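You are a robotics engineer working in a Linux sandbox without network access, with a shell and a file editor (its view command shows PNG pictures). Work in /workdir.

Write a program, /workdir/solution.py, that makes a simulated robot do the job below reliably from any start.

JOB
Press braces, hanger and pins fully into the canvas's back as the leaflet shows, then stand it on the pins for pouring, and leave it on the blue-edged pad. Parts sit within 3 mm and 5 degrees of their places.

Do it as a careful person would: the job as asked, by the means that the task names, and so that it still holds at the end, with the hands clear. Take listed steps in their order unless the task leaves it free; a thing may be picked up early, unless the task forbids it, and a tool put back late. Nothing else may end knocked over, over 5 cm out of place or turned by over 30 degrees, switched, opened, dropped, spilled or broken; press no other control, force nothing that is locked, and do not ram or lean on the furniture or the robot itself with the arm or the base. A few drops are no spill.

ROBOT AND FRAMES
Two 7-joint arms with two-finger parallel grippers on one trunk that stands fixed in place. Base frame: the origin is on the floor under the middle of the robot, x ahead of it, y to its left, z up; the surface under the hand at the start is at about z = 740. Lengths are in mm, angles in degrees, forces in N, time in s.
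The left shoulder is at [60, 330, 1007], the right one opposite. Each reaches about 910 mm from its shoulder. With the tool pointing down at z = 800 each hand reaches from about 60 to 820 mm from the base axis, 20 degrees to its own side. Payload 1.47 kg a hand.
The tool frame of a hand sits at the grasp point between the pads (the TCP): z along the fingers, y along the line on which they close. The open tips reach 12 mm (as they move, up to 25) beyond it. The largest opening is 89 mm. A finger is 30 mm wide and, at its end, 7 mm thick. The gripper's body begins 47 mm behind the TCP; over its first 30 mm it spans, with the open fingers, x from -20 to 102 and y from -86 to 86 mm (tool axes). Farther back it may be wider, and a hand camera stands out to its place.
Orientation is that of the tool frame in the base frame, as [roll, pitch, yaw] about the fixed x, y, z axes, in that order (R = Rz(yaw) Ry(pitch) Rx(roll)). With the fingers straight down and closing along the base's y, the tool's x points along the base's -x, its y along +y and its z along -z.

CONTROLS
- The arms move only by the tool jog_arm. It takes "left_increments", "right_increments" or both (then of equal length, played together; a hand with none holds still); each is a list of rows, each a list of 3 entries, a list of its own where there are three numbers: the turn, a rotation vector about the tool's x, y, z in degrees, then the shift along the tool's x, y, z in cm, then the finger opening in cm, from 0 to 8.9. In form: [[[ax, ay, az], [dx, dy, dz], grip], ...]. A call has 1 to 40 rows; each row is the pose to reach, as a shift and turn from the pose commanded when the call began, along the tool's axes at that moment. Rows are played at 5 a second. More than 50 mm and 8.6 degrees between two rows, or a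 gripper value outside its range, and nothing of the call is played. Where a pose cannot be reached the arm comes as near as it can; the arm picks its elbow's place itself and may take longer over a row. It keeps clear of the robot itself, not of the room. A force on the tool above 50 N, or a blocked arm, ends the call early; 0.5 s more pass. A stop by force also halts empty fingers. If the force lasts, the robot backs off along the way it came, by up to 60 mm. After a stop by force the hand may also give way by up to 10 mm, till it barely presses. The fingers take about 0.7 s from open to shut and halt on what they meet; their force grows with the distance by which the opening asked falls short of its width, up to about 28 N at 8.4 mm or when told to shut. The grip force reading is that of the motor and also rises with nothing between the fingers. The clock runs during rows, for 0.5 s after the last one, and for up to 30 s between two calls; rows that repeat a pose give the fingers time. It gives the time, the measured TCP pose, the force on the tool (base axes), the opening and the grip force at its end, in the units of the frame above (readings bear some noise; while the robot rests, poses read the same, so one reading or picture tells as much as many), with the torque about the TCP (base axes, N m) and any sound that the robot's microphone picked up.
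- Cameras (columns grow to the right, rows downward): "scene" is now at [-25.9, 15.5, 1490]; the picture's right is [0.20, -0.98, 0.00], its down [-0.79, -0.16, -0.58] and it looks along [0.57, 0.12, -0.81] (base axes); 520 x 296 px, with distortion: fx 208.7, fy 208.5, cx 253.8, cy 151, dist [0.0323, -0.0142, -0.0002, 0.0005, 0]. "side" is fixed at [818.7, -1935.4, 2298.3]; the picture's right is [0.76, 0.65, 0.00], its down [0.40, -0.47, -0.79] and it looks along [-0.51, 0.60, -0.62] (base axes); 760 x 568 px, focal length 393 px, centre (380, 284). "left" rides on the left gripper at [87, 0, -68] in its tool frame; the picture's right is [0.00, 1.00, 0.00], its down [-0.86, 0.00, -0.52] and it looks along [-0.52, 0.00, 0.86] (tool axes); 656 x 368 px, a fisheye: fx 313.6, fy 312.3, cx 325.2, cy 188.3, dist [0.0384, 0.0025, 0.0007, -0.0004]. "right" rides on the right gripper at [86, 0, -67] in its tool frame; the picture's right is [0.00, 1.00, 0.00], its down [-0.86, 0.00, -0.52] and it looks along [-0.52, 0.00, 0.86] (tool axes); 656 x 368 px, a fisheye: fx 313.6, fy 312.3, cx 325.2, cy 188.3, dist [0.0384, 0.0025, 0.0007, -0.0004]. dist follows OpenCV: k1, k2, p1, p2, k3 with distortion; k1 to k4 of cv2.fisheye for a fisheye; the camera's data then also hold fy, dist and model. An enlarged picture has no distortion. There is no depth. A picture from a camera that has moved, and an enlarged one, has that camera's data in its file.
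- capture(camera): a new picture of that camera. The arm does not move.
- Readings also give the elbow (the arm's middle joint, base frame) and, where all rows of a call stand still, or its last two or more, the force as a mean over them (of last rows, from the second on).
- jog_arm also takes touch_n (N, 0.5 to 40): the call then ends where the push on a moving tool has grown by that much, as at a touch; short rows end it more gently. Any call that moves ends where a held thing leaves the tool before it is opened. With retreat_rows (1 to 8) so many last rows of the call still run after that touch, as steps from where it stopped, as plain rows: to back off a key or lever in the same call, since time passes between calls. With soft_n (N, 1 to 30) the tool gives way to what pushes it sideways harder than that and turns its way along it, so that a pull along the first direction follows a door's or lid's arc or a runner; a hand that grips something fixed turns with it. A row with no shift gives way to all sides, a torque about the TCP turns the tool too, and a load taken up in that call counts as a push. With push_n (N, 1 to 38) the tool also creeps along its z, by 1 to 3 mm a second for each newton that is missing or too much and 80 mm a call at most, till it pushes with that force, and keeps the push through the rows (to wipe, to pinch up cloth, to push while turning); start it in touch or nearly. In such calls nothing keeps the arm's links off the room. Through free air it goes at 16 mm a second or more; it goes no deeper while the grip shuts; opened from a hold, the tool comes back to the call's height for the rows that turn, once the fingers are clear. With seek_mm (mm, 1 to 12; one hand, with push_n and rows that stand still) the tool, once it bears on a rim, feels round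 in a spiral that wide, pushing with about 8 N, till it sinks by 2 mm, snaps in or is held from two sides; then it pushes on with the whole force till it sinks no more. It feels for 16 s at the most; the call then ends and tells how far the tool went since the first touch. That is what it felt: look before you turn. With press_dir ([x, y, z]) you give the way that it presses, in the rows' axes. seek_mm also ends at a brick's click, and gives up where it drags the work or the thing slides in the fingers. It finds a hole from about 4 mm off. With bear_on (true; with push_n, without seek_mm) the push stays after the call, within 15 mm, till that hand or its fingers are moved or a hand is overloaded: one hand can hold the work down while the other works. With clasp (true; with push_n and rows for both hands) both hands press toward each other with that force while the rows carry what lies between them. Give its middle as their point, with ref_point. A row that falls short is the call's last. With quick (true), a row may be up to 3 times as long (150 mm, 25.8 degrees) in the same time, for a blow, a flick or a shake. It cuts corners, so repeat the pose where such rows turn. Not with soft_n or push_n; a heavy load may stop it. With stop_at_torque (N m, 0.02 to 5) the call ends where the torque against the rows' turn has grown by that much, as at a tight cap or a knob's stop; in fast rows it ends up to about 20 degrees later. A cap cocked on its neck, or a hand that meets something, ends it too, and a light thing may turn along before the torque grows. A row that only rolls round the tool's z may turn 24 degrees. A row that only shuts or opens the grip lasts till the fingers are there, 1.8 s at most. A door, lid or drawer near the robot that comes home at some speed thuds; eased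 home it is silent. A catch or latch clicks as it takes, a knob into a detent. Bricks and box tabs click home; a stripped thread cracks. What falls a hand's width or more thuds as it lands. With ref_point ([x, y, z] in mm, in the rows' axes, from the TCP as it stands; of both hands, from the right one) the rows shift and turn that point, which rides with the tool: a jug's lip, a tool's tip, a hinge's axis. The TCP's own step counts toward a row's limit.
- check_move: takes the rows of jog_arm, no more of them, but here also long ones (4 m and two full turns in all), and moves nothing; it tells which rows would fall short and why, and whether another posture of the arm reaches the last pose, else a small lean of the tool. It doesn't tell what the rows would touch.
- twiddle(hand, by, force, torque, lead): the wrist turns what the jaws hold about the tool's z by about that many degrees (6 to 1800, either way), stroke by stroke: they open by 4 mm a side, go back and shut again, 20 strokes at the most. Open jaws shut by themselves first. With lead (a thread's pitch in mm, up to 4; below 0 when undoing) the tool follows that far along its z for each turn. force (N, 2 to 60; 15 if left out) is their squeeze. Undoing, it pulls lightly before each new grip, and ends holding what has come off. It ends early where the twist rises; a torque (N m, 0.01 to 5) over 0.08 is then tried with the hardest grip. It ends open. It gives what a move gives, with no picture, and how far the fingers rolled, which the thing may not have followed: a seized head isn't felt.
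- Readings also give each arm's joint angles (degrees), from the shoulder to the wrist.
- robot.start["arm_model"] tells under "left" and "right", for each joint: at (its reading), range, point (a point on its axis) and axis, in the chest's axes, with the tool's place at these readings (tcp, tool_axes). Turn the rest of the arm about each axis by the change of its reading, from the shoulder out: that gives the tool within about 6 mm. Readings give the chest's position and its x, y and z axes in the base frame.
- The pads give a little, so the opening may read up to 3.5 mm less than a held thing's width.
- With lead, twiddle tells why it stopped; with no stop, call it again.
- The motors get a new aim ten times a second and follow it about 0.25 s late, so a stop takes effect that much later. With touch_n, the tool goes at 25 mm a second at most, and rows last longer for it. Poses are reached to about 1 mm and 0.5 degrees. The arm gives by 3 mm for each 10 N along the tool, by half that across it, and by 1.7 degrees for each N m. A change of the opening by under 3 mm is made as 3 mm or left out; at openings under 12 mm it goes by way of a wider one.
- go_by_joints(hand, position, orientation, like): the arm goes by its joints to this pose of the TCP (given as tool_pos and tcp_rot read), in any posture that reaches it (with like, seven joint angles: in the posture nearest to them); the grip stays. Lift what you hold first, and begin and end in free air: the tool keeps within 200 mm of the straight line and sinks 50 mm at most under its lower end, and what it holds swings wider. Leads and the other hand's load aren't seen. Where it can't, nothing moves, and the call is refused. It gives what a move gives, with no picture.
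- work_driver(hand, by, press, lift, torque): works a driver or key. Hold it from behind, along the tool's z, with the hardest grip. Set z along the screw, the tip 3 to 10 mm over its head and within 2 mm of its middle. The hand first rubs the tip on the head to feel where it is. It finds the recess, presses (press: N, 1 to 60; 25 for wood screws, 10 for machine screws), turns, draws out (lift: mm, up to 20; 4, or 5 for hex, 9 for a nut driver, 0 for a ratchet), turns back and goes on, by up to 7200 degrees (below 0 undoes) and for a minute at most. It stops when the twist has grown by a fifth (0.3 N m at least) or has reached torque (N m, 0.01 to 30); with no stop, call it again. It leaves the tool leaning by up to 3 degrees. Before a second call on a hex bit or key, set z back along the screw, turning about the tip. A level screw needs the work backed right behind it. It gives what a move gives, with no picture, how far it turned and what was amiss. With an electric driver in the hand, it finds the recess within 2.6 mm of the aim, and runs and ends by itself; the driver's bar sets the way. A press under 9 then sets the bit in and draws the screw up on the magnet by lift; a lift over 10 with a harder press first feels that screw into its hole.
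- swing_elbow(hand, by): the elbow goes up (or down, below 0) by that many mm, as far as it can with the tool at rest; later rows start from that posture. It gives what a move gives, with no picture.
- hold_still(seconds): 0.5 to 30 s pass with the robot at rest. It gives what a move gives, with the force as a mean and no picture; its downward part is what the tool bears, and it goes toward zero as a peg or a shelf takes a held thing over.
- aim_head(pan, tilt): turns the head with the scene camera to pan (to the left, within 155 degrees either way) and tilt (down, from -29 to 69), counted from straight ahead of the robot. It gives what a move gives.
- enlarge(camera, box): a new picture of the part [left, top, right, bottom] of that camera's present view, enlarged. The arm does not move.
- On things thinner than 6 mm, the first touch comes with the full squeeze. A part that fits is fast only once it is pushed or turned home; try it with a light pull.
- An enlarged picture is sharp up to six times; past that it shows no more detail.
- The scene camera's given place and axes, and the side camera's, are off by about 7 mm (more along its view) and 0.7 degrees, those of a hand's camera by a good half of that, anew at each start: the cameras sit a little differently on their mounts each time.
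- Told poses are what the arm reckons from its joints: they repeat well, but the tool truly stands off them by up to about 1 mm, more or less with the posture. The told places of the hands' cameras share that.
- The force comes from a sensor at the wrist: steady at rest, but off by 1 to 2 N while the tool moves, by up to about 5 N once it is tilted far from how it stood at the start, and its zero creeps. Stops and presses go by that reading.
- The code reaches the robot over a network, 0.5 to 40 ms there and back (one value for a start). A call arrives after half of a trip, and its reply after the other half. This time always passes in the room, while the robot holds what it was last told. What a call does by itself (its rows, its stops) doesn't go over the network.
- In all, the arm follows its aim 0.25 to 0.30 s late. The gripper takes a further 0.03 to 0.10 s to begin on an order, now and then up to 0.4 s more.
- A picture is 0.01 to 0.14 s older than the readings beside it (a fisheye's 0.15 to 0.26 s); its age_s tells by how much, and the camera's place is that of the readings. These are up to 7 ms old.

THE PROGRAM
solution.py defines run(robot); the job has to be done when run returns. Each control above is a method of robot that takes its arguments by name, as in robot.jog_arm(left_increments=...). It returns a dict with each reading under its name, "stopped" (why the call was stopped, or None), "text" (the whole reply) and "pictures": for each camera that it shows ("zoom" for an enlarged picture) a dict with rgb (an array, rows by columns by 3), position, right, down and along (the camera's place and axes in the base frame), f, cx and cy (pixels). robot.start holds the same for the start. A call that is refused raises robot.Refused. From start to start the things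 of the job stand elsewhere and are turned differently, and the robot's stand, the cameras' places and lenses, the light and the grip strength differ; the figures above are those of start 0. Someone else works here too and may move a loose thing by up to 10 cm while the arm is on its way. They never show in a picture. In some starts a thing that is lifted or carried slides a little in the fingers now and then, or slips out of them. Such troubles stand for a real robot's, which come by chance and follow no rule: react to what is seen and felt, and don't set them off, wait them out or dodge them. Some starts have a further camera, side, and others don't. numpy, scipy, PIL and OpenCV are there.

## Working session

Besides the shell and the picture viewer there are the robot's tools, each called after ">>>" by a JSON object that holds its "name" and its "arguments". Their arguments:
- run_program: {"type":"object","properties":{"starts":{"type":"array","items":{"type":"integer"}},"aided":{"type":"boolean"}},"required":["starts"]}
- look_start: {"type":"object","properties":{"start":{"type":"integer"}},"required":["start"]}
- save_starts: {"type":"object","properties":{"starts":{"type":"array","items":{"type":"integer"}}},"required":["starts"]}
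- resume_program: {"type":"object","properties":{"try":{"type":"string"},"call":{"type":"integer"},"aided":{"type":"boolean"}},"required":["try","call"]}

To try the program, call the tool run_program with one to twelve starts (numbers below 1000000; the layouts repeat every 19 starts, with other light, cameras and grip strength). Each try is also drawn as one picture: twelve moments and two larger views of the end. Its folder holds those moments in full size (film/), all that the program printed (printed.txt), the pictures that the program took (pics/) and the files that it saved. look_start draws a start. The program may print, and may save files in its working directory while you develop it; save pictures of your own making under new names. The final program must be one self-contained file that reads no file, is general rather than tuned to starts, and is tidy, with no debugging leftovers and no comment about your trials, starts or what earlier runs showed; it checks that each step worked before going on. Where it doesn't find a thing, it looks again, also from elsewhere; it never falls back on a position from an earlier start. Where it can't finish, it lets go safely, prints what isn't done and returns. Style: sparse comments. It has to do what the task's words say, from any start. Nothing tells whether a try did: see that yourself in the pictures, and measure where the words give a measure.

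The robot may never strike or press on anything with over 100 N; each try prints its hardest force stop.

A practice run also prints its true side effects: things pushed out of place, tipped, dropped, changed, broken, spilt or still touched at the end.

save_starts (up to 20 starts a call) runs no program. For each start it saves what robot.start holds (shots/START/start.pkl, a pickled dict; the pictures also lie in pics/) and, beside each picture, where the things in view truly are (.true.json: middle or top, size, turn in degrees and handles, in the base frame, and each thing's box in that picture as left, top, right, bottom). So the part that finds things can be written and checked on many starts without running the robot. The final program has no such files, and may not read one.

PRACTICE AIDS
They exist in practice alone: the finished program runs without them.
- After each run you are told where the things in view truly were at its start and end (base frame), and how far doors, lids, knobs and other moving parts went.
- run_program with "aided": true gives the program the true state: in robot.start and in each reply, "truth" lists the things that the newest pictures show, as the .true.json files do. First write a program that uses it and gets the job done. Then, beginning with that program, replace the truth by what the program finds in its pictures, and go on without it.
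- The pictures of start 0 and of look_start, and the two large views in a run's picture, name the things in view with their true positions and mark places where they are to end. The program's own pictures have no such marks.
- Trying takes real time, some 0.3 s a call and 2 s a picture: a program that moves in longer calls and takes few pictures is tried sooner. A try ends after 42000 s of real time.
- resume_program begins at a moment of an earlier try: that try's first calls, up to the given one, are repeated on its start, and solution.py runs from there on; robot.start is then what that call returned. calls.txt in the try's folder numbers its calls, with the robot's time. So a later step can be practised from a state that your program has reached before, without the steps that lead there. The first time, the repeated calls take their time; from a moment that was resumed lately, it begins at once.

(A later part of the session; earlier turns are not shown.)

View /workdir/runs/047_start62/film.png

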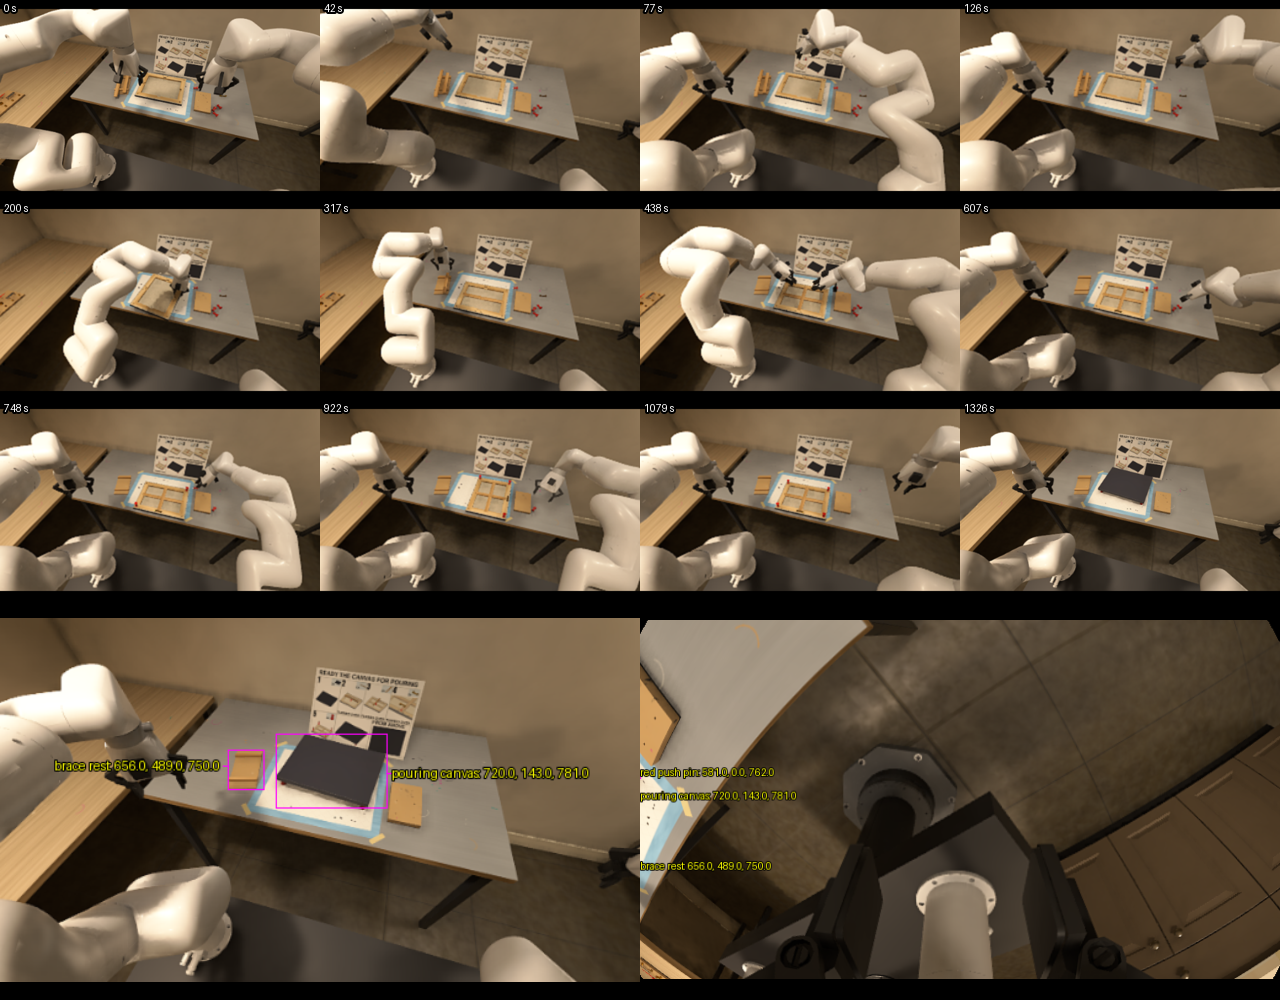

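```bash
cd /workdir && awk '/STATE 781/{f=1} f' runs/047_start62/log.txt | grep -v "^turning" | cut -c1-210 | sed 's/ q \[[^]]*\]//' | head -190
```

```text
STATE 781 15 clock 998.10
  #782 1000s jog l [588.8, 106.3, 1060.0] [-179.8, -29.0, -23.3] F [0.0, -0.4, 0.2] g 88.80   
  #784 pic {'camera': 'left', 'box': [164, 1, 485, 351]}
canvas 0.90 <[625.2  88.8 758. ] [ 0. -0.  0.]> [0.8227733530606481, 0.21973613019537955]
back up 2.02
   -> <[625.2  88.8 758. ] [  -0.    0. -180.]> [{'centre': [624.0, 89.0, 749.0], 'yaw': 180.0, 'tilt': 0}]
lay out <[586.5 129.5 758. ] [-0. -0. 90.]> 56.18 90.03
  #785 1004s jog l [579.3, 208.4, 826.9] [179.7, -0.1, 0.1] F [0.6, 0.0, 0.4] g 88.80   
  #786 1006s jog l [578.1, 208.6, 826.6] [179.8, 0.0, 0.1] F [0.3, -0.2, 0.3] g 56.10   
  #788 pic {'camera': 'left', 'box': [68, 0, 571, 368]}
check canvas <[624.1  88.9 758. ] [ -0.    0.  179.9]> 0.71 [0.69 0.76]
  #789 1008s jog l [580.3, 209.4, 788.5] [179.8, -0.1, 0.1] F [0.3, 0.0, 0.6] g 56.10   
  #791 1010s jog l [578.7, 210.2, 767.2] [-179.7, 0.2, -0.4] F [0.4, -0.1, 0.6] g 56.10 {'touch_n': 6.0}  
  #792 1015s jog l [578.9, 209.8, 768.5] [179.9, -0.1, -0.1] F [-0.9, 0.4, 4.0] g 37.50   
  #793 1018s jog l [558.7, 284.1, 816.9] [-180.0, 0.2, -8.9] F [0.1, -0.3, 0.4] g 0.00  stopped in row 11 (left hand): the held thing left the tool; the commanded pose is now the m
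TROUBLE standing the canvas on its pins the canvas slipped in the fingers call 794
  #795 1021s jog l [558.5, 284.2, 867.0] [-180.0, 0.2, -8.8] F [0.3, 0.1, 0.5] g 0.00   
  #796 1023s jog l [588.6, 106.0, 1060.5] [179.9, -29.2, -23.1] F [0.6, -0.2, 0.0] g 0.00   
  #797 1025s jog l [588.1, 106.1, 1060.3] [179.9, -29.3, -23.1] F [0.2, -0.1, 0.3] g 88.80   
  #799 pic {'camera': 'left', 'box': [164, 3, 484, 352]}
canvas 0.91 <[588.  162.6 758. ] [-0.  -0.  -0.7]> [0.6564488439425953, 0.0]
back up 2.07
   -> <[588.  162.6 758. ] [  0.    0.  179.3]> [{'centre': [586.0, 163.0, 749.0], 'yaw': 179.0, 'tilt': 0}]
  #800 1028s jog l [550.4, 176.9, 1090.9] [-179.8, -28.9, -17.9] F [0.1, -0.2, 0.4] g 88.80   
  #802 pic {'camera': 'left', 'box': [158, 0, 494, 360]}
canvas 0.91 <[587.7 162.8 758. ] [ 0.  -0.  -0.7]> [0.7768398927537146, 0.2897677055001449]
back up 1.99
   -> <[587.7 162.8 758. ] [ -0.    0.  179.3]> [{'centre': [586.0, 163.0, 749.0], 'yaw': 179.0, 'tilt': 0}]
lay out <[586.5 129.5 758. ] [-0. -0. 90.]> 33.31 89.31
  #803 1033s go_ l [542.5, 284.7, 869.9] [-180.0, 0.0, -0.8] F [0.4, 0.1, 0.2] g 88.80   
  #804 1034s jog l [543.7, 283.8, 827.9] [-180.0, 0.0, -0.8] F [0.3, 0.0, 0.9] g 88.80   
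  #805 1035s jog l [543.6, 283.8, 827.8] [180.0, 0.0, -0.3] F [0.5, 0.1, 0.5] g 56.10   
  #807 pic {'camera': 'left', 'box': [72, 0, 570, 368]}
check canvas <[586.7 162.7 758. ] [ -0.    0.  179.2]> 0.66 [0.61 0.76]
  #808 1038s jog l [542.1, 283.2, 787.4] [-179.9, 0.0, -0.8] F [0.5, -0.1, 0.6] g 56.10   
  #809 1039s jog l [542.2, 284.5, 766.7] [-179.9, 0.1, -0.8] F [0.4, 0.0, 0.7] g 56.10 {'touch_n': 6.0}  
  #810 1044s jog l [542.5, 284.7, 768.4] [179.6, 0.0, -0.8] F [-0.6, -0.4, 4.3] g 37.50   
  #811 1051s jog l [707.3, 175.2, 773.8] [179.6, 0.0, -89.9] F [0.4, 0.1, -2.8] g 37.50   
  #813 1052s jog l [707.4, 175.1, 768.6] [179.5, -0.1, -90.0] F [1.2, -0.7, 1.2] g 37.50 {'touch_n': 8}  
  #814 1055s jog l [707.6, 175.3, 768.6] [179.4, -0.1, -90.0] F [0.5, 0.0, 0.4] g 56.10   
  #815 1056s jog l [705.5, 174.9, 827.4] [-179.6, 0.1, -90.0] F [0.3, -0.1, 0.9] g 56.10   
  #817 1058s jog l [705.3, 176.7, 869.8] [-179.6, 0.1, -90.0] F [0.2, 0.1, 0.1] g 56.10   
  #818 1060s go_ l [640.4, 137.6, 987.3] [-170.4, -10.3, -58.7] F [0.4, 0.0, 0.3] g 56.10   
  #819 1061s go_ l [549.0, 145.9, 1060.4] [180.0, -29.3, -20.8] F [0.3, 0.0, 0.2] g 56.10   
  #820 1062s jog l [549.4, 145.9, 1060.5] [-180.0, -29.2, -20.9] F [0.2, 0.0, 0.3] g 56.10   
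  #821 1063s jog l [549.7, 144.6, 1060.4] [179.7, -28.8, -20.8] F [0.3, -0.1, 0.2] g 88.80   
  #823 pic {'camera': 'left', 'box': [150, 19, 496, 333]}
canvas 0.89 <[587.9 129.5 758. ] [-0. -0. 90.]> [0.8073692111700574, 0.18062084991993627]
back up 1.99
   -> <[587.9 129.5 758. ] [-0. -0. 90.]> [{'centre': [587.0, 129.0, 749.0], 'yaw': 90.0, 'tilt': 0}]
lay out <[586.5 129.5 758. ] [-0. -0. 90.]> 1.39 0.05
  #824 1076s go_ l [298.7, 500.4, 1007.5] [179.8, -0.2, 35.1] F [0.0, -0.1, 0.9] g 88.80   
  #825 1077s jog l [300.5, 500.0, 1007.5] [-179.9, 0.1, 34.9] F [0.4, 0.1, 0.6] g 88.80   
  #826 1080s go_ r [566.7, -368.5, 1014.1] [178.9, -0.2, -17.3] F [0.0, -0.4, 0.1] g 35.10   
  #827 1081s go_ r [666.9, -28.7, 869.5] [179.8, -0.1, 0.1] F [0.1, -0.5, 0.0] g 35.10   
  #828 1083s jog r [668.6, -29.5, 827.9] [-179.9, 0.1, 0.0] F [0.0, -0.8, -0.3] g 35.10   
  #829 1084s jog r [668.7, -29.4, 828.0] [-179.9, 0.1, 0.0] F [0.0, -0.7, -0.3] g 56.10   
  #831 pic {'camera': 'right', 'box': [63, 0, 579, 368]}
check canvas <[587.2 128.3 758. ] [-0.  -0.  89.8]> 0.74 [0.65 0.77]
  #832 1087s jog r [666.4, -30.9, 787.8] [-179.9, -0.1, -0.5] F [-0.1, -0.4, 0.3] g 56.10   
  #833 1088s jog r [666.8, -30.6, 767.5] [-179.9, -0.1, 0.0] F [0.0, -0.9, -0.6] g 56.10 {'touch_n': 6.0}  
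  #834 1093s jog r [667.1, -30.5, 768.5] [-179.7, 0.0, -0.1] F [-0.7, -0.8, 3.3] g 37.50   
  #835 1098s jog r [500.3, -29.1, 959.9] [179.0, -75.9, 1.2] F [0.0, -1.8, -2.1] g 37.50   
  #836 1100s jog l [300.7, 499.9, 1007.5] [180.0, 0.1, 34.9] F [0.4, 0.1, 0.6] g 56.10   
  #837 1102s go_ l [474.9, 377.0, 1084.6] [177.1, 6.0, -26.6] F [0.5, 0.1, 0.6] g 56.10   
  #838 1104s go_ l [548.3, 129.9, 1080.5] [165.8, 0.0, -90.3] F [0.5, 0.4, 0.5] g 56.10   
  #839 1106s jog l [548.6, 129.4, 1081.3] [166.3, 0.1, -89.6] F [0.4, 0.2, 0.7] g 56.10   
  #840 1106s jog l [540.8, 129.6, 1048.8] [165.9, 0.0, -90.2] F [0.3, 0.3, 0.9] g 56.10   
  #841 1108s jog l [531.8, 129.5, 1012.2] [165.8, 0.0, -90.1] F [0.5, 0.2, 0.8] g 56.10 {'touch_n': 6.0}  
  #842 1113s jog l [531.9, 129.7, 1012.4] [165.8, 0.2, -89.4] F [1.7, 2.2, 0.6] g 18.00   
  #843 1115s jog r [499.7, -28.9, 959.7] [179.2, -75.9, 0.8] F [-0.5, -0.4, -0.8] g 55.50   
  #844 1119s jog r [446.5, -198.4, 974.8] [-179.8, 0.3, 0.1] F [0.0, -0.7, -0.5] g 55.50   
  #845 1121s go_ r [408.3, -375.2, 992.9] [-178.7, 0.9, -16.8] F [0.0, -0.5, -0.2] g 55.50   
  #846 1123s go_ r [300.1, -498.8, 1007.4] [179.9, -0.2, -35.1] F [0.0, -0.4, -0.2] g 55.50   
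  #847 1124s jog r [299.8, -500.1, 1007.4] [-179.8, 0.2, -35.0] F [0.4, -0.7, -0.6] g 55.50   
  #848 1128s jog l [676.9, 137.4, 1031.2] [-147.4, -0.5, -90.6] F [3.8, -1.5, 17.9] g 7.20   
TROUBLE standing the canvas on its pins the canvas slipped in the fingers call 849
  #850 1131s jog l [674.7, 137.6, 1033.6] [-145.8, -0.5, -90.4] F [0.7, -0.6, 3.7] g 0.30 {'touch_n': 6.0} stopped in row 3 (left hand): the force on the tool changed by as much
  #852 1135s jog l [646.0, 137.9, 1072.5] [-146.2, -0.5, -90.4] F [0.0, -0.6, 0.0] g 0.00   
  #853 1137s go_ l [597.5, 181.8, 1121.9] [-179.9, -29.1, -15.6] F [-0.1, -0.4, 0.2] g 0.00   
  #854 1138s jog l [597.4, 182.2, 1123.0] [180.0, -29.1, -15.6] F [0.1, -0.3, 0.2] g 0.00   
  #855 1139s jog l [597.4, 182.2, 1123.1] [180.0, -29.1, -15.6] F [0.2, -0.4, 0.3] g 88.80   
  #857 pic {'camera': 'left', 'box': [119, 0, 529, 363]}
standing <[731.4 127.8 782. ] [-0.  -0.  88.9]> 0.65
  #858 1143s go_ l [453.7, 148.4, 1060.4] [-179.9, -29.3, -24.9] F [0.2, -0.1, 0.4] g 88.80   
  #859 1143s jog l [453.9, 148.4, 1060.5] [179.7, -28.9, -25.2] F [0.2, -0.1, 0.3] g 88.80   
  #861 pic {'camera': 'left', 'box': [147, 13, 500, 339]}
canvas 0.54 <[602.5 136.8 758. ] [-0.  -0.  89.4]> [0.1472030185139955, 0.1402452566508349]
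  #862 1147s go_ l [427.0, 358.9, 1028.4] [179.3, -14.6, 4.6] F [0.4, -0.2, 0.5] g 88.80   
  #863 1148s go_ l [299.7, 499.7, 1007.8] [179.8, -0.1, 34.9] F [0.7, 0.1, 0.7] g 88.80   
  #864 1149s jog l [299.5, 500.5, 1006.6] [-180.0, 0.0, 35.3] F [0.3, 0.1, 0.7] g 88.80   
  #866 pic {'camera': 'scene', 'box': [120, 45, 390, 199]}
  #867 1153s go_ l [521.7, 410.0, 1067.5] [-179.7, -14.7, 10.2] F [0.2, -0.5, 0.5] g 88.80   
  #868 1154s go_ l [674.2, 154.7, 1090.2] [-179.8, -29.0, -16.2] F [0.0, -0.2, 0.6] g 88.80   
  #869 1156s jog l [676.5, 154.1, 1090.8] [-179.9, -29.1, -16.0] F [0.1, -0.3, 0.3] g 88.80   
  #871 pic {'camera': 'left', 'box': [142, 12, 508, 343]}
canvas 0.90 <[729.3 135.  758. ] [ 0.  -0.  88.9]> [0.7232464824043069, 0.20007260301711963]
back up 2.00
   -> <[729.3 135.  758. ] [ 0.  -0.  88.9]> [{'centre': [728.0, 135.0, 749.0], 'yaw': 89.0, 'tilt': 0}]
lay out <[586.5 129.5 758. ] [-0. -0. 90.]> 142.94 1.06
  #872 1160s go_ l [607.7, 90.8, 869.6] [-179.9, 0.0, -91.1] F [0.6, 0.1, 0.6] g 88.80   
  #873 1161s jog l [607.8, 91.5, 828.1] [-179.8, 0.0, -90.9] F [0.2, 0.1, 0.7] g 88.80   
  #874 1163s jog l [607.8, 91.4, 828.0] [-179.8, 0.0, -90.9] F [0.3, 0.1, 0.6] g 55.50   
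  #876 pic {'camera': 'left', 'box': [73, 0, 572, 368]}
check canvas <[728.5 134.9 758. ] [ 0. -0. 89.]> 0.71 [0.67 0.79]
  #877 1165s jog l [606.6, 91.1, 787.1] [179.7, -0.2, -90.9] F [0.4, 0.0, 0.8] g 55.50   
  #878 1166s jog l [607.7, 91.6, 767.3] [-179.8, 0.0, -90.9] F [0.5, 0.1, 0.9] g 55.50 {'touch_n': 6.0}  
  #879 1171s jog l [607.6, 90.7, 768.4] [-179.8, 0.1, -91.0] F [0.2, 0.3, 3.0] g 37.50   
  #880 1174s jog l [466.1, 83.9, 815.7] [179.9, 0.1, -90.4] F [0.4, 0.0, 0.4] g 0.00  stopped in row 12 (left hand): the held thing left the tool; the commanded pose is now the 
TROUBLE standing the canvas on its pins the canvas slipped in the fingers call 881
  #882 1177s jog l [466.3, 83.6, 865.9] [179.8, 0.1, -90.4] F [0.4, 0.3, 0.5] g 0.00   
  #883 1179s go_ l [690.4, 148.1, 1061.1] [179.9, -29.2, -16.1] F [0.2, 0.0, 0.4] g 0.00   
  #884 1180s jog l [690.3, 147.7, 1060.4] [-180.0, -29.2, -16.3] F [0.5, -0.1, 0.4] g 0.00   
  #885 1182s jog l [690.3, 147.6, 1060.2] [-180.0, -29.2, -16.3] F [0.3, -0.1, 0.6] g 88.80   
  #887 pic {'camera': 'left', 'box': [157, 29, 492, 326]}
canvas 0.90 <[623.8 130.5 758. ] [-0.  -0.  89.6]> [0.0, 0.37026761333568153]
back up 1.96
   -> <[623.8 130.5 758. ] [-0.  -0.  89.6]> [{'centre': [623.0, 130.0, 749.0], 'yaw': 90.0, 'tilt': 0}]
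  #888 1185s jog l [586.2, 145.5, 1091.2] [-179.8, -29.1, -19.9] F [0.3, -0.2, 0.7] g 88.80   
  #890 pic {'camera': 'left', 'box': [138, 5, 512, 348]}
canvas 0.89 <[624.3 130.7 758. ] [-0.  -0.  89.6]> [0.7118010539217654, 0.2208014354484941]
back up 1.96
   -> <[624.3 130.7 758. ] [-0.  -0.  89.6]> [{'centre': [623.0, 130.0, 749.0], 'yaw': 90.0, 'tilt': 0}]
lay out <[586.5 129.5 758. ] [-0. -0. 90.]> 37.84 0.38
  #891 1189s go_ l [502.9, 85.3, 869.7] [-179.9, -0.1, -90.4] F [0.5, 0.0, 0.8] g 88.80   
  #892 1190s jog l [504.0, 85.9, 827.5] [179.8, 0.0, -90.4] F [0.5, -0.2, 0.6] g 88.80   
  #893 1192s jog l [503.7, 85.8, 827.8] [179.9, 0.0, -90.4] F [0.4, 0.1, 0.7] g 55.50   
  #895 pic {'camera': 'left', 'box': [73, 0, 572, 368]}
check canvas <[623.2 130.3 758. ] [ 0.  -0.  89.7]> 0.74 [0.69 0.8 ]
  #896 1194s jog l [502.2, 84.7, 786.8] [179.9, 0.0, -90.4] F [0.4, 0.1, 0.8] g 55.50   
  #897 1195s jog l [502.0, 85.3, 767.5] [179.8, 0.0, -90.4] F [0.1, 0.0, 0.5] g 55.50 {'touch_n': 6.0}  
  #898 1200s jog l [502.3, 86.1, 768.6] [-179.9, 0.0, -90.4] F [-0.2, 1.0, 4.8] g 37.50   
  #899 1203s jog l [465.3, 82.6, 774.1] [179.7, 0.3, -89.8] F [0.3, 0.1, -2.9] g 37.50   
  #901 1205s jog l [466.3, 83.1, 768.9] [-179.3, 0.3, -90.1] F [-0.5, -0.3, 0.1] g 37.50 {'touch_n': 8}  
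  #903 1207s jog l [466.2, 83.1, 767.5] [-179.8, -0.1, -90.2] F [0.2, 0.1, 0.7] g 56.10   
  #904 1208s jog l [465.5, 83.6, 827.4] [-179.8, -0.1, -90.2] F [0.4, 0.0, 0.4] g 56.10   
  #905 1209s jog l [464.5, 82.9, 870.2] [-179.8, -0.1, -90.2] F [0.3, 0.1, 0.3] g 56.10   
  #906 1211s go_ l [549.3, 145.8, 1060.8] [179.9, -29.1, -20.7] F [0.3, -0.1, 0.2] g 56.10   
  #907 1212s jog l [549.7, 145.3, 1060.8] [180.0, -29.0, -20.9] F [0.2, -0.2, 0.4] g 56.10   
  #908 1213s jog l [549.7, 145.3, 1060.8] [180.0, -29.0, -20.9] F [0.1, -0.2, 0.4] g 88.80   
  #910 pic {'camera': 'left', 'box': [152, 20, 497, 333]}
canvas 0.89 <[587.7 128.4 758. ] [-0.  -0.  89.9]> [0.8216417297608508, 0.2175530872636674]
back up 1.98
   -> <[587.7 128.4 758. ] [-0.  -0.  89.9]> [{'centre': [586.0, 128.0, 749.0], 'yaw': 90.0, 'tilt': 0}]
lay out <[586.5 129.5 758. ] [-0. -0. 90.]> 1.61 0.15
  #911 1228s go_ l [300.4, 500.3, 1007.5] [-180.0, 0.0, 35.0] F [0.7, 0.0, 0.5] g 88.80   
  #912 1229s jog l [299.9, 500.1, 1007.6] [-180.0, 0.0, 35.0] F [0.5, -0.1, 0.7] g 88.80   
  #913 1231s go_ r [450.4, -439.8, 1137.8] [157.4, 5.6, 27.8] F [0.0, -0.3, -0.4] g 55.50   
  #914 1234s go_ r [613.9, -230.5, 1063.0] [177.6, 24.5, 108.1] F [-0.2, -0.4, -0.1] g 55.50   
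  #915 1236s go_ r [666.6, -30.8, 870.0] [179.9, -0.1, -180.0] F [0.3, -0.6, -0.2] g 55.50   
  #916 1238s jog r [667.8, -30.3, 827.7] [179.9, 0.0, 179.9] F [0.2, -0.7, -0.2] g 55.50   
  #917 1239s jog r [667.7, -30.3, 827.7] [179.9, 0.0, 179.9] F [0.3, -0.5, -0.3] g 55.50   
  #919 pic {'camera': 'right', 'box': [61, 0, 579, 368]}
check canvas <[586.9 127.9 758. ] [ 0.  -0.  89.8]> 0.73 [0.75 0.72]
  #920 1241s jog r [666.5, -31.8, 787.3] [-179.8, 0.0, 179.8] F [0.4, -0.8, -0.4] g 55.50   
  #921 1243s jog r [666.3, -30.7, 767.3] [179.9, 0.0, 179.9] F [-0.1, -0.8, 0.2] g 55.50 {'touch_n': 6.0}  
  #922 1248s jog r [666.6, -30.7, 768.1] [179.8, 0.1, 179.9] F [0.2, -0.3, 2.0] g 37.50   
  #923 1254s jog r [499.7, -29.5, 959.7] [-179.6, 75.8, -179.7] F [-0.7, -1.8, -0.7] g 37.50   
  #924 1255s jog l [299.9, 500.0, 1007.7] [-180.0, 0.0, 35.0] F [0.5, 0.1, 0.7] g 56.10   
  #925 1257s go_ l [475.5, 374.9, 1084.7] [177.3, 6.2, -26.6] F [0.8, 0.1, 0.5] g 56.10   
  #926 1258s go_ l [548.1, 126.9, 1081.2] [166.2, 0.0, -90.4] F [0.4, 0.1, 0.9] g 56.10   
  #927 1259s jog l [548.4, 130.4, 1081.0] [165.9, -0.1, -90.1] F [0.0, 0.2, 1.4] g 56.10   
  #929 1261s jog l [540.1, 127.8, 1048.9] [166.3, 0.0, -90.1] F [0.4, 0.5, 0.9] g 56.10   
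  #930 1263s jog l [531.4, 129.2, 1011.9] [165.7, -0.1, -90.1] F [0.5, 0.2, 0.8] g 56.10 {'touch_n': 6.0}  
  #931 1268s jog l [531.9, 129.3, 1012.4] [165.7, 0.0, -89.8] F [2.7, 1.0, 0.6] g 18.00   
  #932 1270s jog r [499.4, -29.1, 959.5] [180.0, 76.0, 179.8] F [-0.6, -0.9, -0.5] g 56.10   
  #933 1274s jog r [445.7, -199.2, 975.0] [-179.8, -0.1, 179.8] F [-0.1, -0.5, -0.1] g 56.10   
  #934 1276s go_ r [428.1, -322.1, 993.4] [179.1, -2.9, 108.9] F [0.1, -0.8, -0.2] g 56.10   
  #935 1277s go_ r [376.1, -425.5, 1006.4] [-178.5, -2.8, 37.6] F [0.4, -0.3, 0.1] g 56.10   
  #936 1279s go_ r [299.4, -499.5, 1006.8] [-179.9, -0.1, -35.2] F [0.0, -0.2, -0.2] g 56.10   
  #937 1280s jog r [299.8, -499.7, 1007.1] [-179.9, 0.0, -35.0] F [-0.1, -0.7, -0.6] g 56.10   
  #938 1283s jog l [673.2, 138.7, 1010.1] [-150.7, 0.2, -90.1] F [0.0, -0.3, -3.5] g 18.00   
  #939 1284s jog l [672.5, 138.4, 1011.1] [-149.6, 0.0, -90.1] F [-0.2, -0.3, 0.2] g 19.20 {'touch_n': 2.5} stopped in row 2 (left hand): the force on the tool changed by as muc
landed [-0.37 -1.13 16.73] [-0.2 -0.3  0.2] 19.20
  #940 1287s jog l [559.9, 139.9, 924.6] [-122.0, 0.0, -89.9] F [-0.3, -0.8, 0.0] g 0.00   heard: thud
TROUBLE standing the canvas on its pins the canvas slipped in the fingers call 941
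  #942 1290s jog l [517.3, 140.1, 951.7] [-122.0, 0.0, -89.8] F [-0.2, -0.7, 0.0] g 0.00   
  #943 1293s go_ l [416.0, 146.9, 1009.5] [-144.6, 37.0, -114.0] F [-0.1, -0.6, 0.2] g 0.00   
  #944 1295s go_ l [597.4, 182.4, 1122.8] [-179.9, -28.8, -15.5] F [0.0, -0.1, 0.3] g 0.00   
  #945 1296s jog l [597.4, 181.8, 1121.7] [179.7, -29.1, -15.3] F [0.0, 0.2, 0.2] g 0.00   
  #946 1298s jog l [597.7, 181.2, 1121.6] [180.0, -29.5, -15.7] F [0.2, -0.1, 0.2] g 88.80   
  #948 pic {'camera': 'left', 'box': [118, 0, 529, 365]}
standing <[721.6 142.9 788.9] [-0.  -0.  83.1]> 0.94
back up 1.18
TROUBLE standing the canvas on its pins the canvas does not stand on the pad call 948
  #949 1301s jog l [574.4, 188.2, 1165.3] [180.0, -29.5, -15.7] F [0.3, -0.1, 0.1] g 88.80   
  #950 1302s jog l [597.1, 182.6, 1122.4] [179.7, -29.0, -15.6] F [0.3, -0.3, 0.8] g 88.80   
  #952 pic {'camera': 'left', 'box': [117, 0, 528, 363]}
standing <[721.4 143.  788.9] [-0.  -0.  83.1]> 0.93
back up 1.16
```

```bash
cd /workdir && cat src/c_arm.py
```

```text
class Chain:
    """An arm's kinematics, for many postures at once."""

    def __init__(self, model, chest):
        self.rest, self.range = np.array(model['at']), np.array(model['range'])
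        self.points = chest(model['point'])
        self.axes = np.array([unit(chest.R @ a) for a in model['axis']])
        self.tool = chest @ Pose(model['tcp'], np.array(model['tool_axes']).T)
        self.cross = np.array([np.cross(np.eye(3), a) for a in self.axes])

    def forward(self, q):
        a = np.radians(q - self.rest)[..., None, None]
        R, t = np.tile(np.eye(3), (len(q), 1, 1)), np.zeros((len(q), 3))
        points, axes = np.empty((2, len(q), 7, 3))
        for j, K in enumerate(self.cross):
            points[:, j], axes[:, j] = R @ self.points[j] + t, R @ self.axes[j]
            R = R @ (np.eye(3) + np.sin(a[:, j]) * K + (1 - np.cos(a[:, j])) * (K @ K))
            t = points[:, j] - R @ self.points[j]
        return R @ self.tool.p + t, R @ self.tool.R, points, axes

    def use(self, q):
        return (q - self.range.mean(1)) / (np.ptp(self.range, axis=1) / 2)

    def solve(self, p, R, q, rounds):
        for k in range(rounds + 1):
            p_now, R_now, points, axes = self.forward(q)
            miss = np.hstack([(p - p_now) / 300, Rotation.from_matrix(R @ R_now.transpose(0, 2, 1)).as_rotvec()])
            if k == rounds:
                return q, 300 * np.linalg.norm(miss, axis=1)
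            Jt = np.concatenate([np.cross(axes, p_now[:, None] - points) / 300, axes], 2)
            J, u = Jt.transpose(0, 2, 1), self.use(q)
            ease = -(np.array([0, 0, 0.25, 0, 0.08, 0, 0]) * u + 0.3 * u ** 7)[..., None] * (k < rounds - 5)
            step = (ease + Jt @ np.linalg.solve(J @ Jt + 1e-3 * np.eye(6), miss[..., None] - J @ ease))[..., 0]
            step *= np.minimum(1, 0.4 / (np.abs(step).max(1, keepdims=True) + 1e-9))
            q = np.clip(q + np.degrees(step), self.range[:, 0] + 8, self.range[:, 1] - 8)

    def strain(self, q):
        u = self.use(q)
        elbow = np.maximum(0, np.abs(q[:, 3] - 104) - 48) / 12
        return 3 * (u ** 8).sum(1) + 2 * u[:, 2] ** 2 + 0.5 * u[:, 4] ** 2 + elbow ** 2


OPEN = 89.0
MOUNT = Pose((86.5, 0, -67.5), np.array([[0, 1, 0], [-0.8566, 0, -0.516], [-0.516, 0, 0.8566]]).T)


def tip(gap):
    """How far the fingertips reach beyond the TCP."""
    return float(np.sqrt(54.7 ** 2 - (gap / 2 - 9.5) ** 2)) - 30.0


@lru_cache(maxsize=64)
def finger_balls(gap):
    g, t = gap / 2, tip(gap)
    balls = [(x, g + 3.5, t - z, 3.5) for x in (-11.5, -4, 4, 11.5) for z in (3.5, 10)]
    balls += [(x, g + 6.3, t - z, 6.3) for x in (-9, 0, 9) for z in (19, 30, 42)]
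    return np.array([(x, s * y, z, r) for x, y, z, r in balls for s in (1, -1)])


def body_balls(gap):
    balls = [(0, gap / 2 + 14, tip(gap) - 50, 14), (0, 49 + 0.3 * gap, -48 - 0.2 * gap, 12), (0, 27, -64, 26),
             (0, 20, -95, 33), (0, 14, -130, 38), (-46, 10, -92, 16), (-46, 10, -110, 16), (90, 5, -83, 19),
             (55, 0, -110, 8), (0, 10, -165, 42), (0, 0, -205, 45)]
    return np.array([(x, s * y, z, r) for x, y, z, r in balls for s in (1, -1)])


def placed(balls, p, R):
    return p[:, None] + balls[:, :3] @ R.transpose(0, 2, 1)


def clearance(points, radii, boxes):
    least = (points[..., 2] - TABLE - radii).min(-1)
    for box in boxes:
        least = np.minimum(least, (box_distance(box, points) - radii).min(-1))
    return least


def ball_room(balls, poses, boxes):
    """How far balls that ride on the tool stay from the boxes at each pose."""
    points = placed(balls, np.array([t.p for t in poses]), np.array([t.R for t in poses]))
    return np.min([np.full(len(poses), 99.0)] + [(box_distance(b, points) - balls[:, 3]).min(1) for b in boxes], 0)


def finger_room(poses, gap, boxes):
    return ball_room(finger_balls(gap), poses, boxes)


def gripper_boxes(pose, gap):
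    parts = (((0, 0, -10), (16, gap / 2 + 14, 35)), ((0, 0, -130), (45, 65, 90)), ((75, 0, -88), (32, 22, 26)))
    return [Box(pose @ Pose(middle), np.array(half)) for middle, half in parts]


def chosen(things, skip=()):
    """The boxes of all things but those whose names begin in one of these ways."""
    return [box for name, box in things.items() if not name.startswith(skip)]


Load = namedtuple('Load', 'name width put_back')
Plan = namedtuple('Plan', 'number posture cost')


class Hand:
    def __init__(self, robot, side, things, readings):
        self.robot, self.side, self.things, self.readings = robot, side, things, readings
        self.sign = 1 if side == 'left' else -1
        start = robot.start
        self.chain = Chain(start['arm_model'][side], Pose(start['chest position'], np.array(start['chest axes']).T))
        self.shoulder = self.chain.points[0]
        self.lens = start['pictures'][side]
        self.correction = Pose()
        self.opening = min(self.gap, OPEN)
        self.settled = True
        self.other = self.load = None
        self.refused = []
        self.rest = Pose(self.shoulder + (240, self.sign * 170, 0), tool_axes(self.sign * 35))
        things[side + ' column'] = Box(Pose(self.shoulder - 100 * Z), np.array([70, 70, 170]))

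    def read(self, name):
        return np.array(self.readings[self.side + '_' + name], float)

    @property
    def pose(self):
        return Pose(self.read('tool_pos'), Rotation.from_euler('xyz', self.read('tcp_rot'), degrees=True).as_matrix())

    @property
    def joints(self):
        return self.read('joint angles')

    @property
    def gap(self):
        return float(self.read('finger_gap'))

    @property
    def force(self):
        return self.read('force')

    @property
    def mount(self):
        return MOUNT @ self.correction

    @property
    def level(self):
        """The height at which the hand travels; things are carried low."""
        return TABLE + (95 if self.load else 130)

    def call(self, name, **arguments):
        reply = getattr(self.robot, name)(**arguments)
        self.readings.update(reply)
        self.settled = name == 'hold_still'
        self.readings['snaps'] += 'snap' in str(reply.get('heard'))
        if self.load and (self.gap < self.load.width - 4 or 'left the tool' in str(reply['stopped'])):
            load, self.load = self.load, None
            self.wait(1.5)
            self.load = load._replace(width=self.gap) if self.holding else None
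            raise Trouble('the %s slipped in the fingers' % load.name)
        return reply

    def wait(self, seconds=0.5):
        return self.call('hold_still', seconds=seconds)

    def rows(self, poses, gaps, **options):
        here = self.pose.inv()
        steps = [here @ pose for pose in poses]
        rows = [[turn_vector(s.R).tolist(), (s.p / 10).tolist(), float(np.clip(g, 0, OPEN)) / 10]
                for s, g in zip(steps, gaps)]
        self.opening = gaps[-1]
        return self.call('jog_arm', **{self.side + '_increments': rows}, **options)

    def move(self, *poses, gap=None, speed=200.0, spin=35.0, **options):
        """Along straight lines through the poses; speeds per second. Tells why it was stopped, if it was."""
        path, last = [], self.pose
        for pose in poses:
            length, angle = last.apart(pose)
            n = max(1, int(np.ceil(5 * max(length / speed, angle / spin))))
            path += [last.toward(pose, (k + 1) / n) for k in range(n)]
            last = pose
        gap = self.opening if gap is None else gap
        calls = -(-len(path) // 40)
        size = -(-len(path) // calls)
        for k in range(0, len(path), size):
            part = path[k:k + size]
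            stopped = self.rows(part, [gap] * len(part), **options)['stopped']
            if stopped:
                return stopped
            if self.pose.apart(part[-1])[0] > 1.5:
                self.wait()
        return None

    def go(self, *poses, **options):
        """A move through free air that has to arrive."""
        stopped = self.move(*poses, **options)
        if not stopped and self.pose.apart(poses[-1])[0] > 2.5:
            stopped = self.move(poses[-1], **options)
        length, angle = self.pose.apart(poses[-1])
        if stopped or length > 5 or angle > 3:
            raise Trouble('the %s hand did not get to its place (%s)' % (self.side, stopped or 'out of reach'))

    def settle(self, pose, tries=3):
        """Closes in on a pose as finely as the arm can."""
        for _ in range(tries):
            length, angle = self.pose.apart(pose)
            if length < 0.35 and angle < 0.2:
                return
            self.move(pose)

    def feel(self, pose, force=6.0):
        """Slowly toward a pose, until something is touched; tells how far short it stopped."""
        self.move(pose, speed=25, spin=10, touch_n=force)
        return norm(pose.p - self.pose.p)

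    def push(self, force, poses, way=-Z, **options):
        """Bears along a way with a force while passing the poses."""
        return self.rows(poses, [self.opening] * len(poses), push_n=force, press_dir=(way @ self.pose.R).tolist(), **options)

    def ease_off(self):
        """Takes back the way by which the arm has given under a downward push."""
        self.shift((0.6 * max(0, self.force[2]) + 3) * (Z + 0.35 * heading(bearing(self.pose.p - self.shoulder))), speed=60)

    def shift(self, by, **options):
        return self.move(self.pose.moved(by), **options)

    def grip(self, gap, slowly=False):
        n = int(np.clip(abs(gap - self.gap) / 3, 1, 25)) if slowly else 1
        gaps = list(np.linspace(self.gap, gap, n + 1)[1:]) + [gap] * 2
        self.load = None
        self.rows([self.pose] * len(gaps), gaps)

    def take(self, name, width, put_back):
        """Shuts the fingers on a thing, and notes how to put it back if the step fails."""
        self.grip(0, slowly=True)
        if abs(self.gap - width) > 3.5:
            raise Trouble('the %s was missed' % name)
        self.load = Load(name, self.gap, put_back)

    def release(self, lift):
        self.grip(min(OPEN, self.gap + 13), slowly=True)
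        self.go(self.pose.moved(lift * Z), speed=80)

    def let_go(self):
        """Sets down whatever the hand holds and draws it back."""
        try:
            if self.load:
                self.load.put_back()
        except Trouble:
            self.load = None
            if self.holding:
                self.feel(Pose(np.append(self.pose.p[:2], TABLE + 20), self.pose.R), 4)
        if self.holding:
            self.grip(min(OPEN, self.gap + 13), slowly=True)
        if not self.parked:
            self.move(self.pose @ Pose(-50 * Z), speed=80)
            self.rise()

    @property
    def holding(self):
        return self.opening == 0 and self.gap > 3

    def clear_view(self):
        if not self.holding and self.gap < OPEN - 3:
            self.grip(OPEN)

    def room(self, q, gap, boxes, fingers=False):
        """The least distance of hand and forearm from the table and the boxes, for each posture."""
        p, R, joints, _ = self.chain.forward(q)
        balls = np.vstack([body_balls(gap), finger_balls(gap)]) if fingers else body_balls(gap)
        forearm = np.stack([joints[:, 4] + s * (joints[:, 3] - joints[:, 4]) for s in (0, 0.25, 0.5, 1)], 1)
        return clearance(np.hstack([placed(balls, p, R), forearm]), np.append(balls[:, 3], [55] * 4), boxes)

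    def limbs(self):
        """Boxes round the gripper, the wrist, the forearm and the upper arm."""
        joints = self.chain.forward(self.joints[None])[2][0]
        boxes = gripper_boxes(self.pose, self.gap)
        for a, b in ((joints[3], joints[4]), (joints[0], joints[2])):
            along = unit(b - a)
            aside = unit(np.cross(along, Z + 1e-3 * X))
            pose = Pose((a + b) / 2, np.array([along, aside, np.cross(along, aside)]).T)
            boxes.append(Box(pose, np.array([norm(b - a) / 2 + 50, 50, 50])))
        return boxes

    def near_refused(self, q):
        return np.any([np.abs(q - posture).max(1) < 15 for posture in self.refused] + [np.zeros(len(q))], 0)

    def plan(self, ways, costs=None, gap=None, skip=(), fingers=False, avoid=()):
        """The best of several ways, each a list of poses to pass, with the posture to begin it in; None if there is none."""
        costs = np.zeros(len(ways)) if costs is None else np.array(costs, float)
        gap = self.opening if gap is None else gap
        boxes = chosen(self.things, skip) + list(avoid)
        seeds = []
        for way in ways:
            out = -self.sign * bearing(way[0].p - self.shoulder)
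            seeds += [self.joints] + [(out, 30, 0, 100, a, b, c) for a, b in ((0, 50), (0, -40), (90, 60), (-90, 60))
                                      for c in (-100, 100)]
        each = len(seeds) // len(ways)
        which, q = np.repeat(np.arange(len(ways)), each), np.array(seeds, float)
        worst, first = np.zeros(len(q)), q
        for k in range(len(ways[0])):
            p, R = np.array([w[k].p for w in ways])[which], np.array([w[k].R for w in ways])[which]
            before = q
            q, miss = self.chain.solve(p, R, q, 16 if k else 30)
            room = self.room(q, gap, boxes, fingers)
            worst = np.maximum(worst, self.chain.strain(q) + np.maximum(0, 20 - room) / 6 + 3 * self.near_refused(q))
            good = (miss < 2) & (room > 2) & (q[:, 3] > 36) & (q[:, 3] < 164)
            if k:
                good &= np.abs(q - before).max(1) < 30 + (np.array([w[k - 1].apart(w[k]) for w in ways]) @ (0.2, 1.5))[which]
            if not good.any():
                return None
            which, q, worst, first = which[good], q[good], worst[good], (first if k else q)[good]
        total = worst + costs[which] + np.abs(first - self.joints).max(1) / (80 if self.load else 200)
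        return Plan(int(which[total.argmin()]), first[total.argmin()], total.min())

    def leg(self, q, halvings=3):
        """To a nearby posture; a leg that is refused is halved, and in the end jogged."""
        pose = Pose(*(a[0] for a in self.chain.forward(q[None])[:2]))
        try:
            stopped = self.call('go_by_joints', hand=self.side, position=pose.p.tolist(), like=q.tolist(),
                                orientation=Rotation.from_matrix(pose.R).as_euler('xyz', degrees=True).tolist())['stopped']
        except self.robot.Refused:
            if halvings:
                return self.leg((self.joints + q) / 2, halvings - 1) and self.leg(q, halvings - 1)
            stopped = self.move(pose)
            if not stopped and np.abs(self.joints - q).max() > 20:
                self.refused.append(q)
                return False
        if stopped:
            raise Trouble('the %s arm was stopped on its way' % self.side)
        return True

    def by_joints(self, q):
        """Along a straight line of the joints, in short legs so that the tool keeps to the foreseen path."""
        legs = int(np.ceil(np.max(np.abs(q - self.joints) / (45, 45, 60, 60, 70, 60, 150))))
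        return all(self.leg(posture) for posture in np.linspace(self.joints, q, legs + 1)[1:])

    def crowding(self, *postures):
        """By how much a route through the postures comes nearer to things than it should."""
        q = np.vstack([np.linspace(a, b, 20) for a, b in zip(postures, postures[1:])])
        room = self.room(q, self.opening, chosen(self.things) + self.other.limbs(), fingers=True)
        gone = np.append(0, np.linalg.norm(np.diff(self.chain.forward(q)[0], axis=0), axis=1).cumsum())
        wanted = np.minimum(45, np.minimum(room[0] + 0.15 * gone, room[-1] + 0.15 * (gone[-1] - gone)) - 3)
        if room.min() < min(8, room[0] - 4, room[-1] - 4):
            return np.inf
        return max(0, (wanted - room).max()) + 25 * self.near_refused(q).any()

    def raised(self, q, height):
        p, R = self.chain.forward(q[None])[:2]
        for back in (0, 30, 60, 100):
            aim = p + Z * max(0, height - p[0, 2]) - back * heading(bearing(p[0] - self.shoulder))
            high, miss = self.chain.solve(aim, R, q[None], 16)
            if miss[0] < 2:
                return high[0], Pose(aim[0], R[0])
        return q, Pose(p[0], R[0])

    def rise(self):
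        if self.pose.p[2] < self.level - 5:
            self.move(self.raised(self.joints, self.level)[1])

    def routes(self, q):
        """Postures to pass on the way to another, the plainest routes first."""
        start, (above, goal) = self.joints, self.raised(q, self.level)
        if self.load:
            line, straight = np.linspace(start, above, 6)[1:-1], np.linspace(self.pose.p, goal.p, 6)[1:-1]
            for height in (0, 25, 50):
                low, miss = self.chain.solve(straight + height * Z, self.chain.forward(line)[1], line, 16)
                if miss.max() < 2 and np.abs(low - line).max() < 45:
                    yield [*low, above]
        yield [above]
        for height in (70, 170, 290):
            yield [self.raised(start, self.level + height)[0], self.raised(q, self.level + height)[0]]
        chance = np.random.default_rng(0)
        for spread in np.linspace(10, 45, 150):
            via = start + chance.uniform(0, 0.7) * (above - start) + chance.normal(0, spread, 7)
            yield [np.clip(via, self.chain.range[:, 0] + 25, self.chain.range[:, 1] - 25), above]

    def travel(self, pose, q):
        """To a pose in free air, in the planned posture."""
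        if np.abs(q - self.joints).max() < 25 and not self.crowding(self.joints, q):
            return self.go(pose)
        for _ in range(4):
            self.rise()
            least, best = np.inf, None
            for route in self.routes(q):
                crowding = self.crowding(self.joints, *route, q)
                if crowding < least:
                    least, best = crowding, route
                if not crowding:
                    break
            if least: dbg('crowded route', least)  #DBG
            if best is None:
                self.refused.append(q)
                break
            if all(self.by_joints(posture) for posture in best):
                return self.go(pose)
        raise Trouble('the %s arm finds no way' % self.side)

    def begin(self, ways, costs=None, **options):
        """Plans, and travels to the first pose of the best way; tells that way's number."""
        found = self.plan(ways, costs, **options)
        if found is None:
            raise Trouble('the %s hand cannot reach there' % self.side)
        self.travel(ways[found.number][0], found.posture)
        return found.number

    @property
    def parked(self):
        return self.pose.apart(self.rest)[0] < 20

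    def park(self):
        if not self.parked:
            self.begin([[self.rest]])

    def viewpoint(self, target, distance, azimuth, slant=0.0, off=0.0):
        """The tool pose whose camera sees the target from a distance, slanting toward the azimuth from straight down.

        off turns the camera further, so that the target lies that far from the picture's middle, away from the fingers.
        """
        R = tool_axes(azimuth, 31.06 + slant - off)
        sight = turn(Z, azimuth) @ turn(Y, -slant) @ -Z
        return Pose(target - distance * sight - R @ self.mount.p, R)

    def visit(self, target, distance, slants=(0, 15, 30, 45), off=10.0):
        """Brings the camera over the target, as nearly straight above it as can be."""
        out = bearing(target - self.shoulder)
        options = [(a, s) for a in (0, -30, 30, -60, 60, -100, 100) for s in slants]
        self.begin([[self.viewpoint(target, distance, out + a, s, off)] for a, s in options],
                   [abs(a) / 100 + abs(s - slants[0]) / 5 for a, s in options], fingers=True)

    def look(self, points, margin=0.0):
        """An enlarged picture of the points and a margin round them, with the fingers marked as hidden."""
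        if not self.settled:
            self.wait()
        q = (self.pose @ self.mount).inv()(np.atleast_2d(points))
        r = np.hypot(q[:, 0], q[:, 1]) + 1e-9
        angle = np.arctan2(r, q[:, 2])
        lens = self.lens
        uv = q[:, :2] * (lens['f'] * angle * (1 + lens['dist'][0] * angle ** 2) / r)[:, None] + (lens['cx'], lens['cy'])
        spare = lens['f'] * margin / np.linalg.norm(q, axis=1).min()
        size = np.array(lens['rgb'].shape[1::-1])
        low, high = np.clip(uv.min(0) - spare, (60, 0), size - 60), np.clip(uv.max(0) + spare, 60, size - (60, 0))
        half = np.minimum(np.maximum((high - low) / 2, 52), size / 2)
        middle = np.clip((low + high) / 2, half, size - half)
        box = np.round(np.concatenate([middle - half, middle + half])).astype(int).tolist()
        data = self.robot.enlarge(camera=self.side, box=box)['pictures']['zoom']
        picture = Picture(dict(data, position=self.pose(MOUNT.p)), self.correction)
        self.hide_fingers(picture)
        return picture

    def hide_fingers(self, picture):
        g, t = self.gap / 2, tip(self.gap)
        e = 1.5 if norm(self.correction.p) else 7.0
        for s in (1, -1):
            for ys, zs in (((g - e, g + 7 + e), (t + e, t - 15)), ((g - e, g + 13 + e), (t - 12 + e, t - 45)),
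                           ((min(g, 8) - e, g + 45), (t - 38 + e, -75))):
                picture.hide(self.pose([(x, s * y, z) for x in (-16 - e, 16 + e) for y in ys for z in zs]))
```

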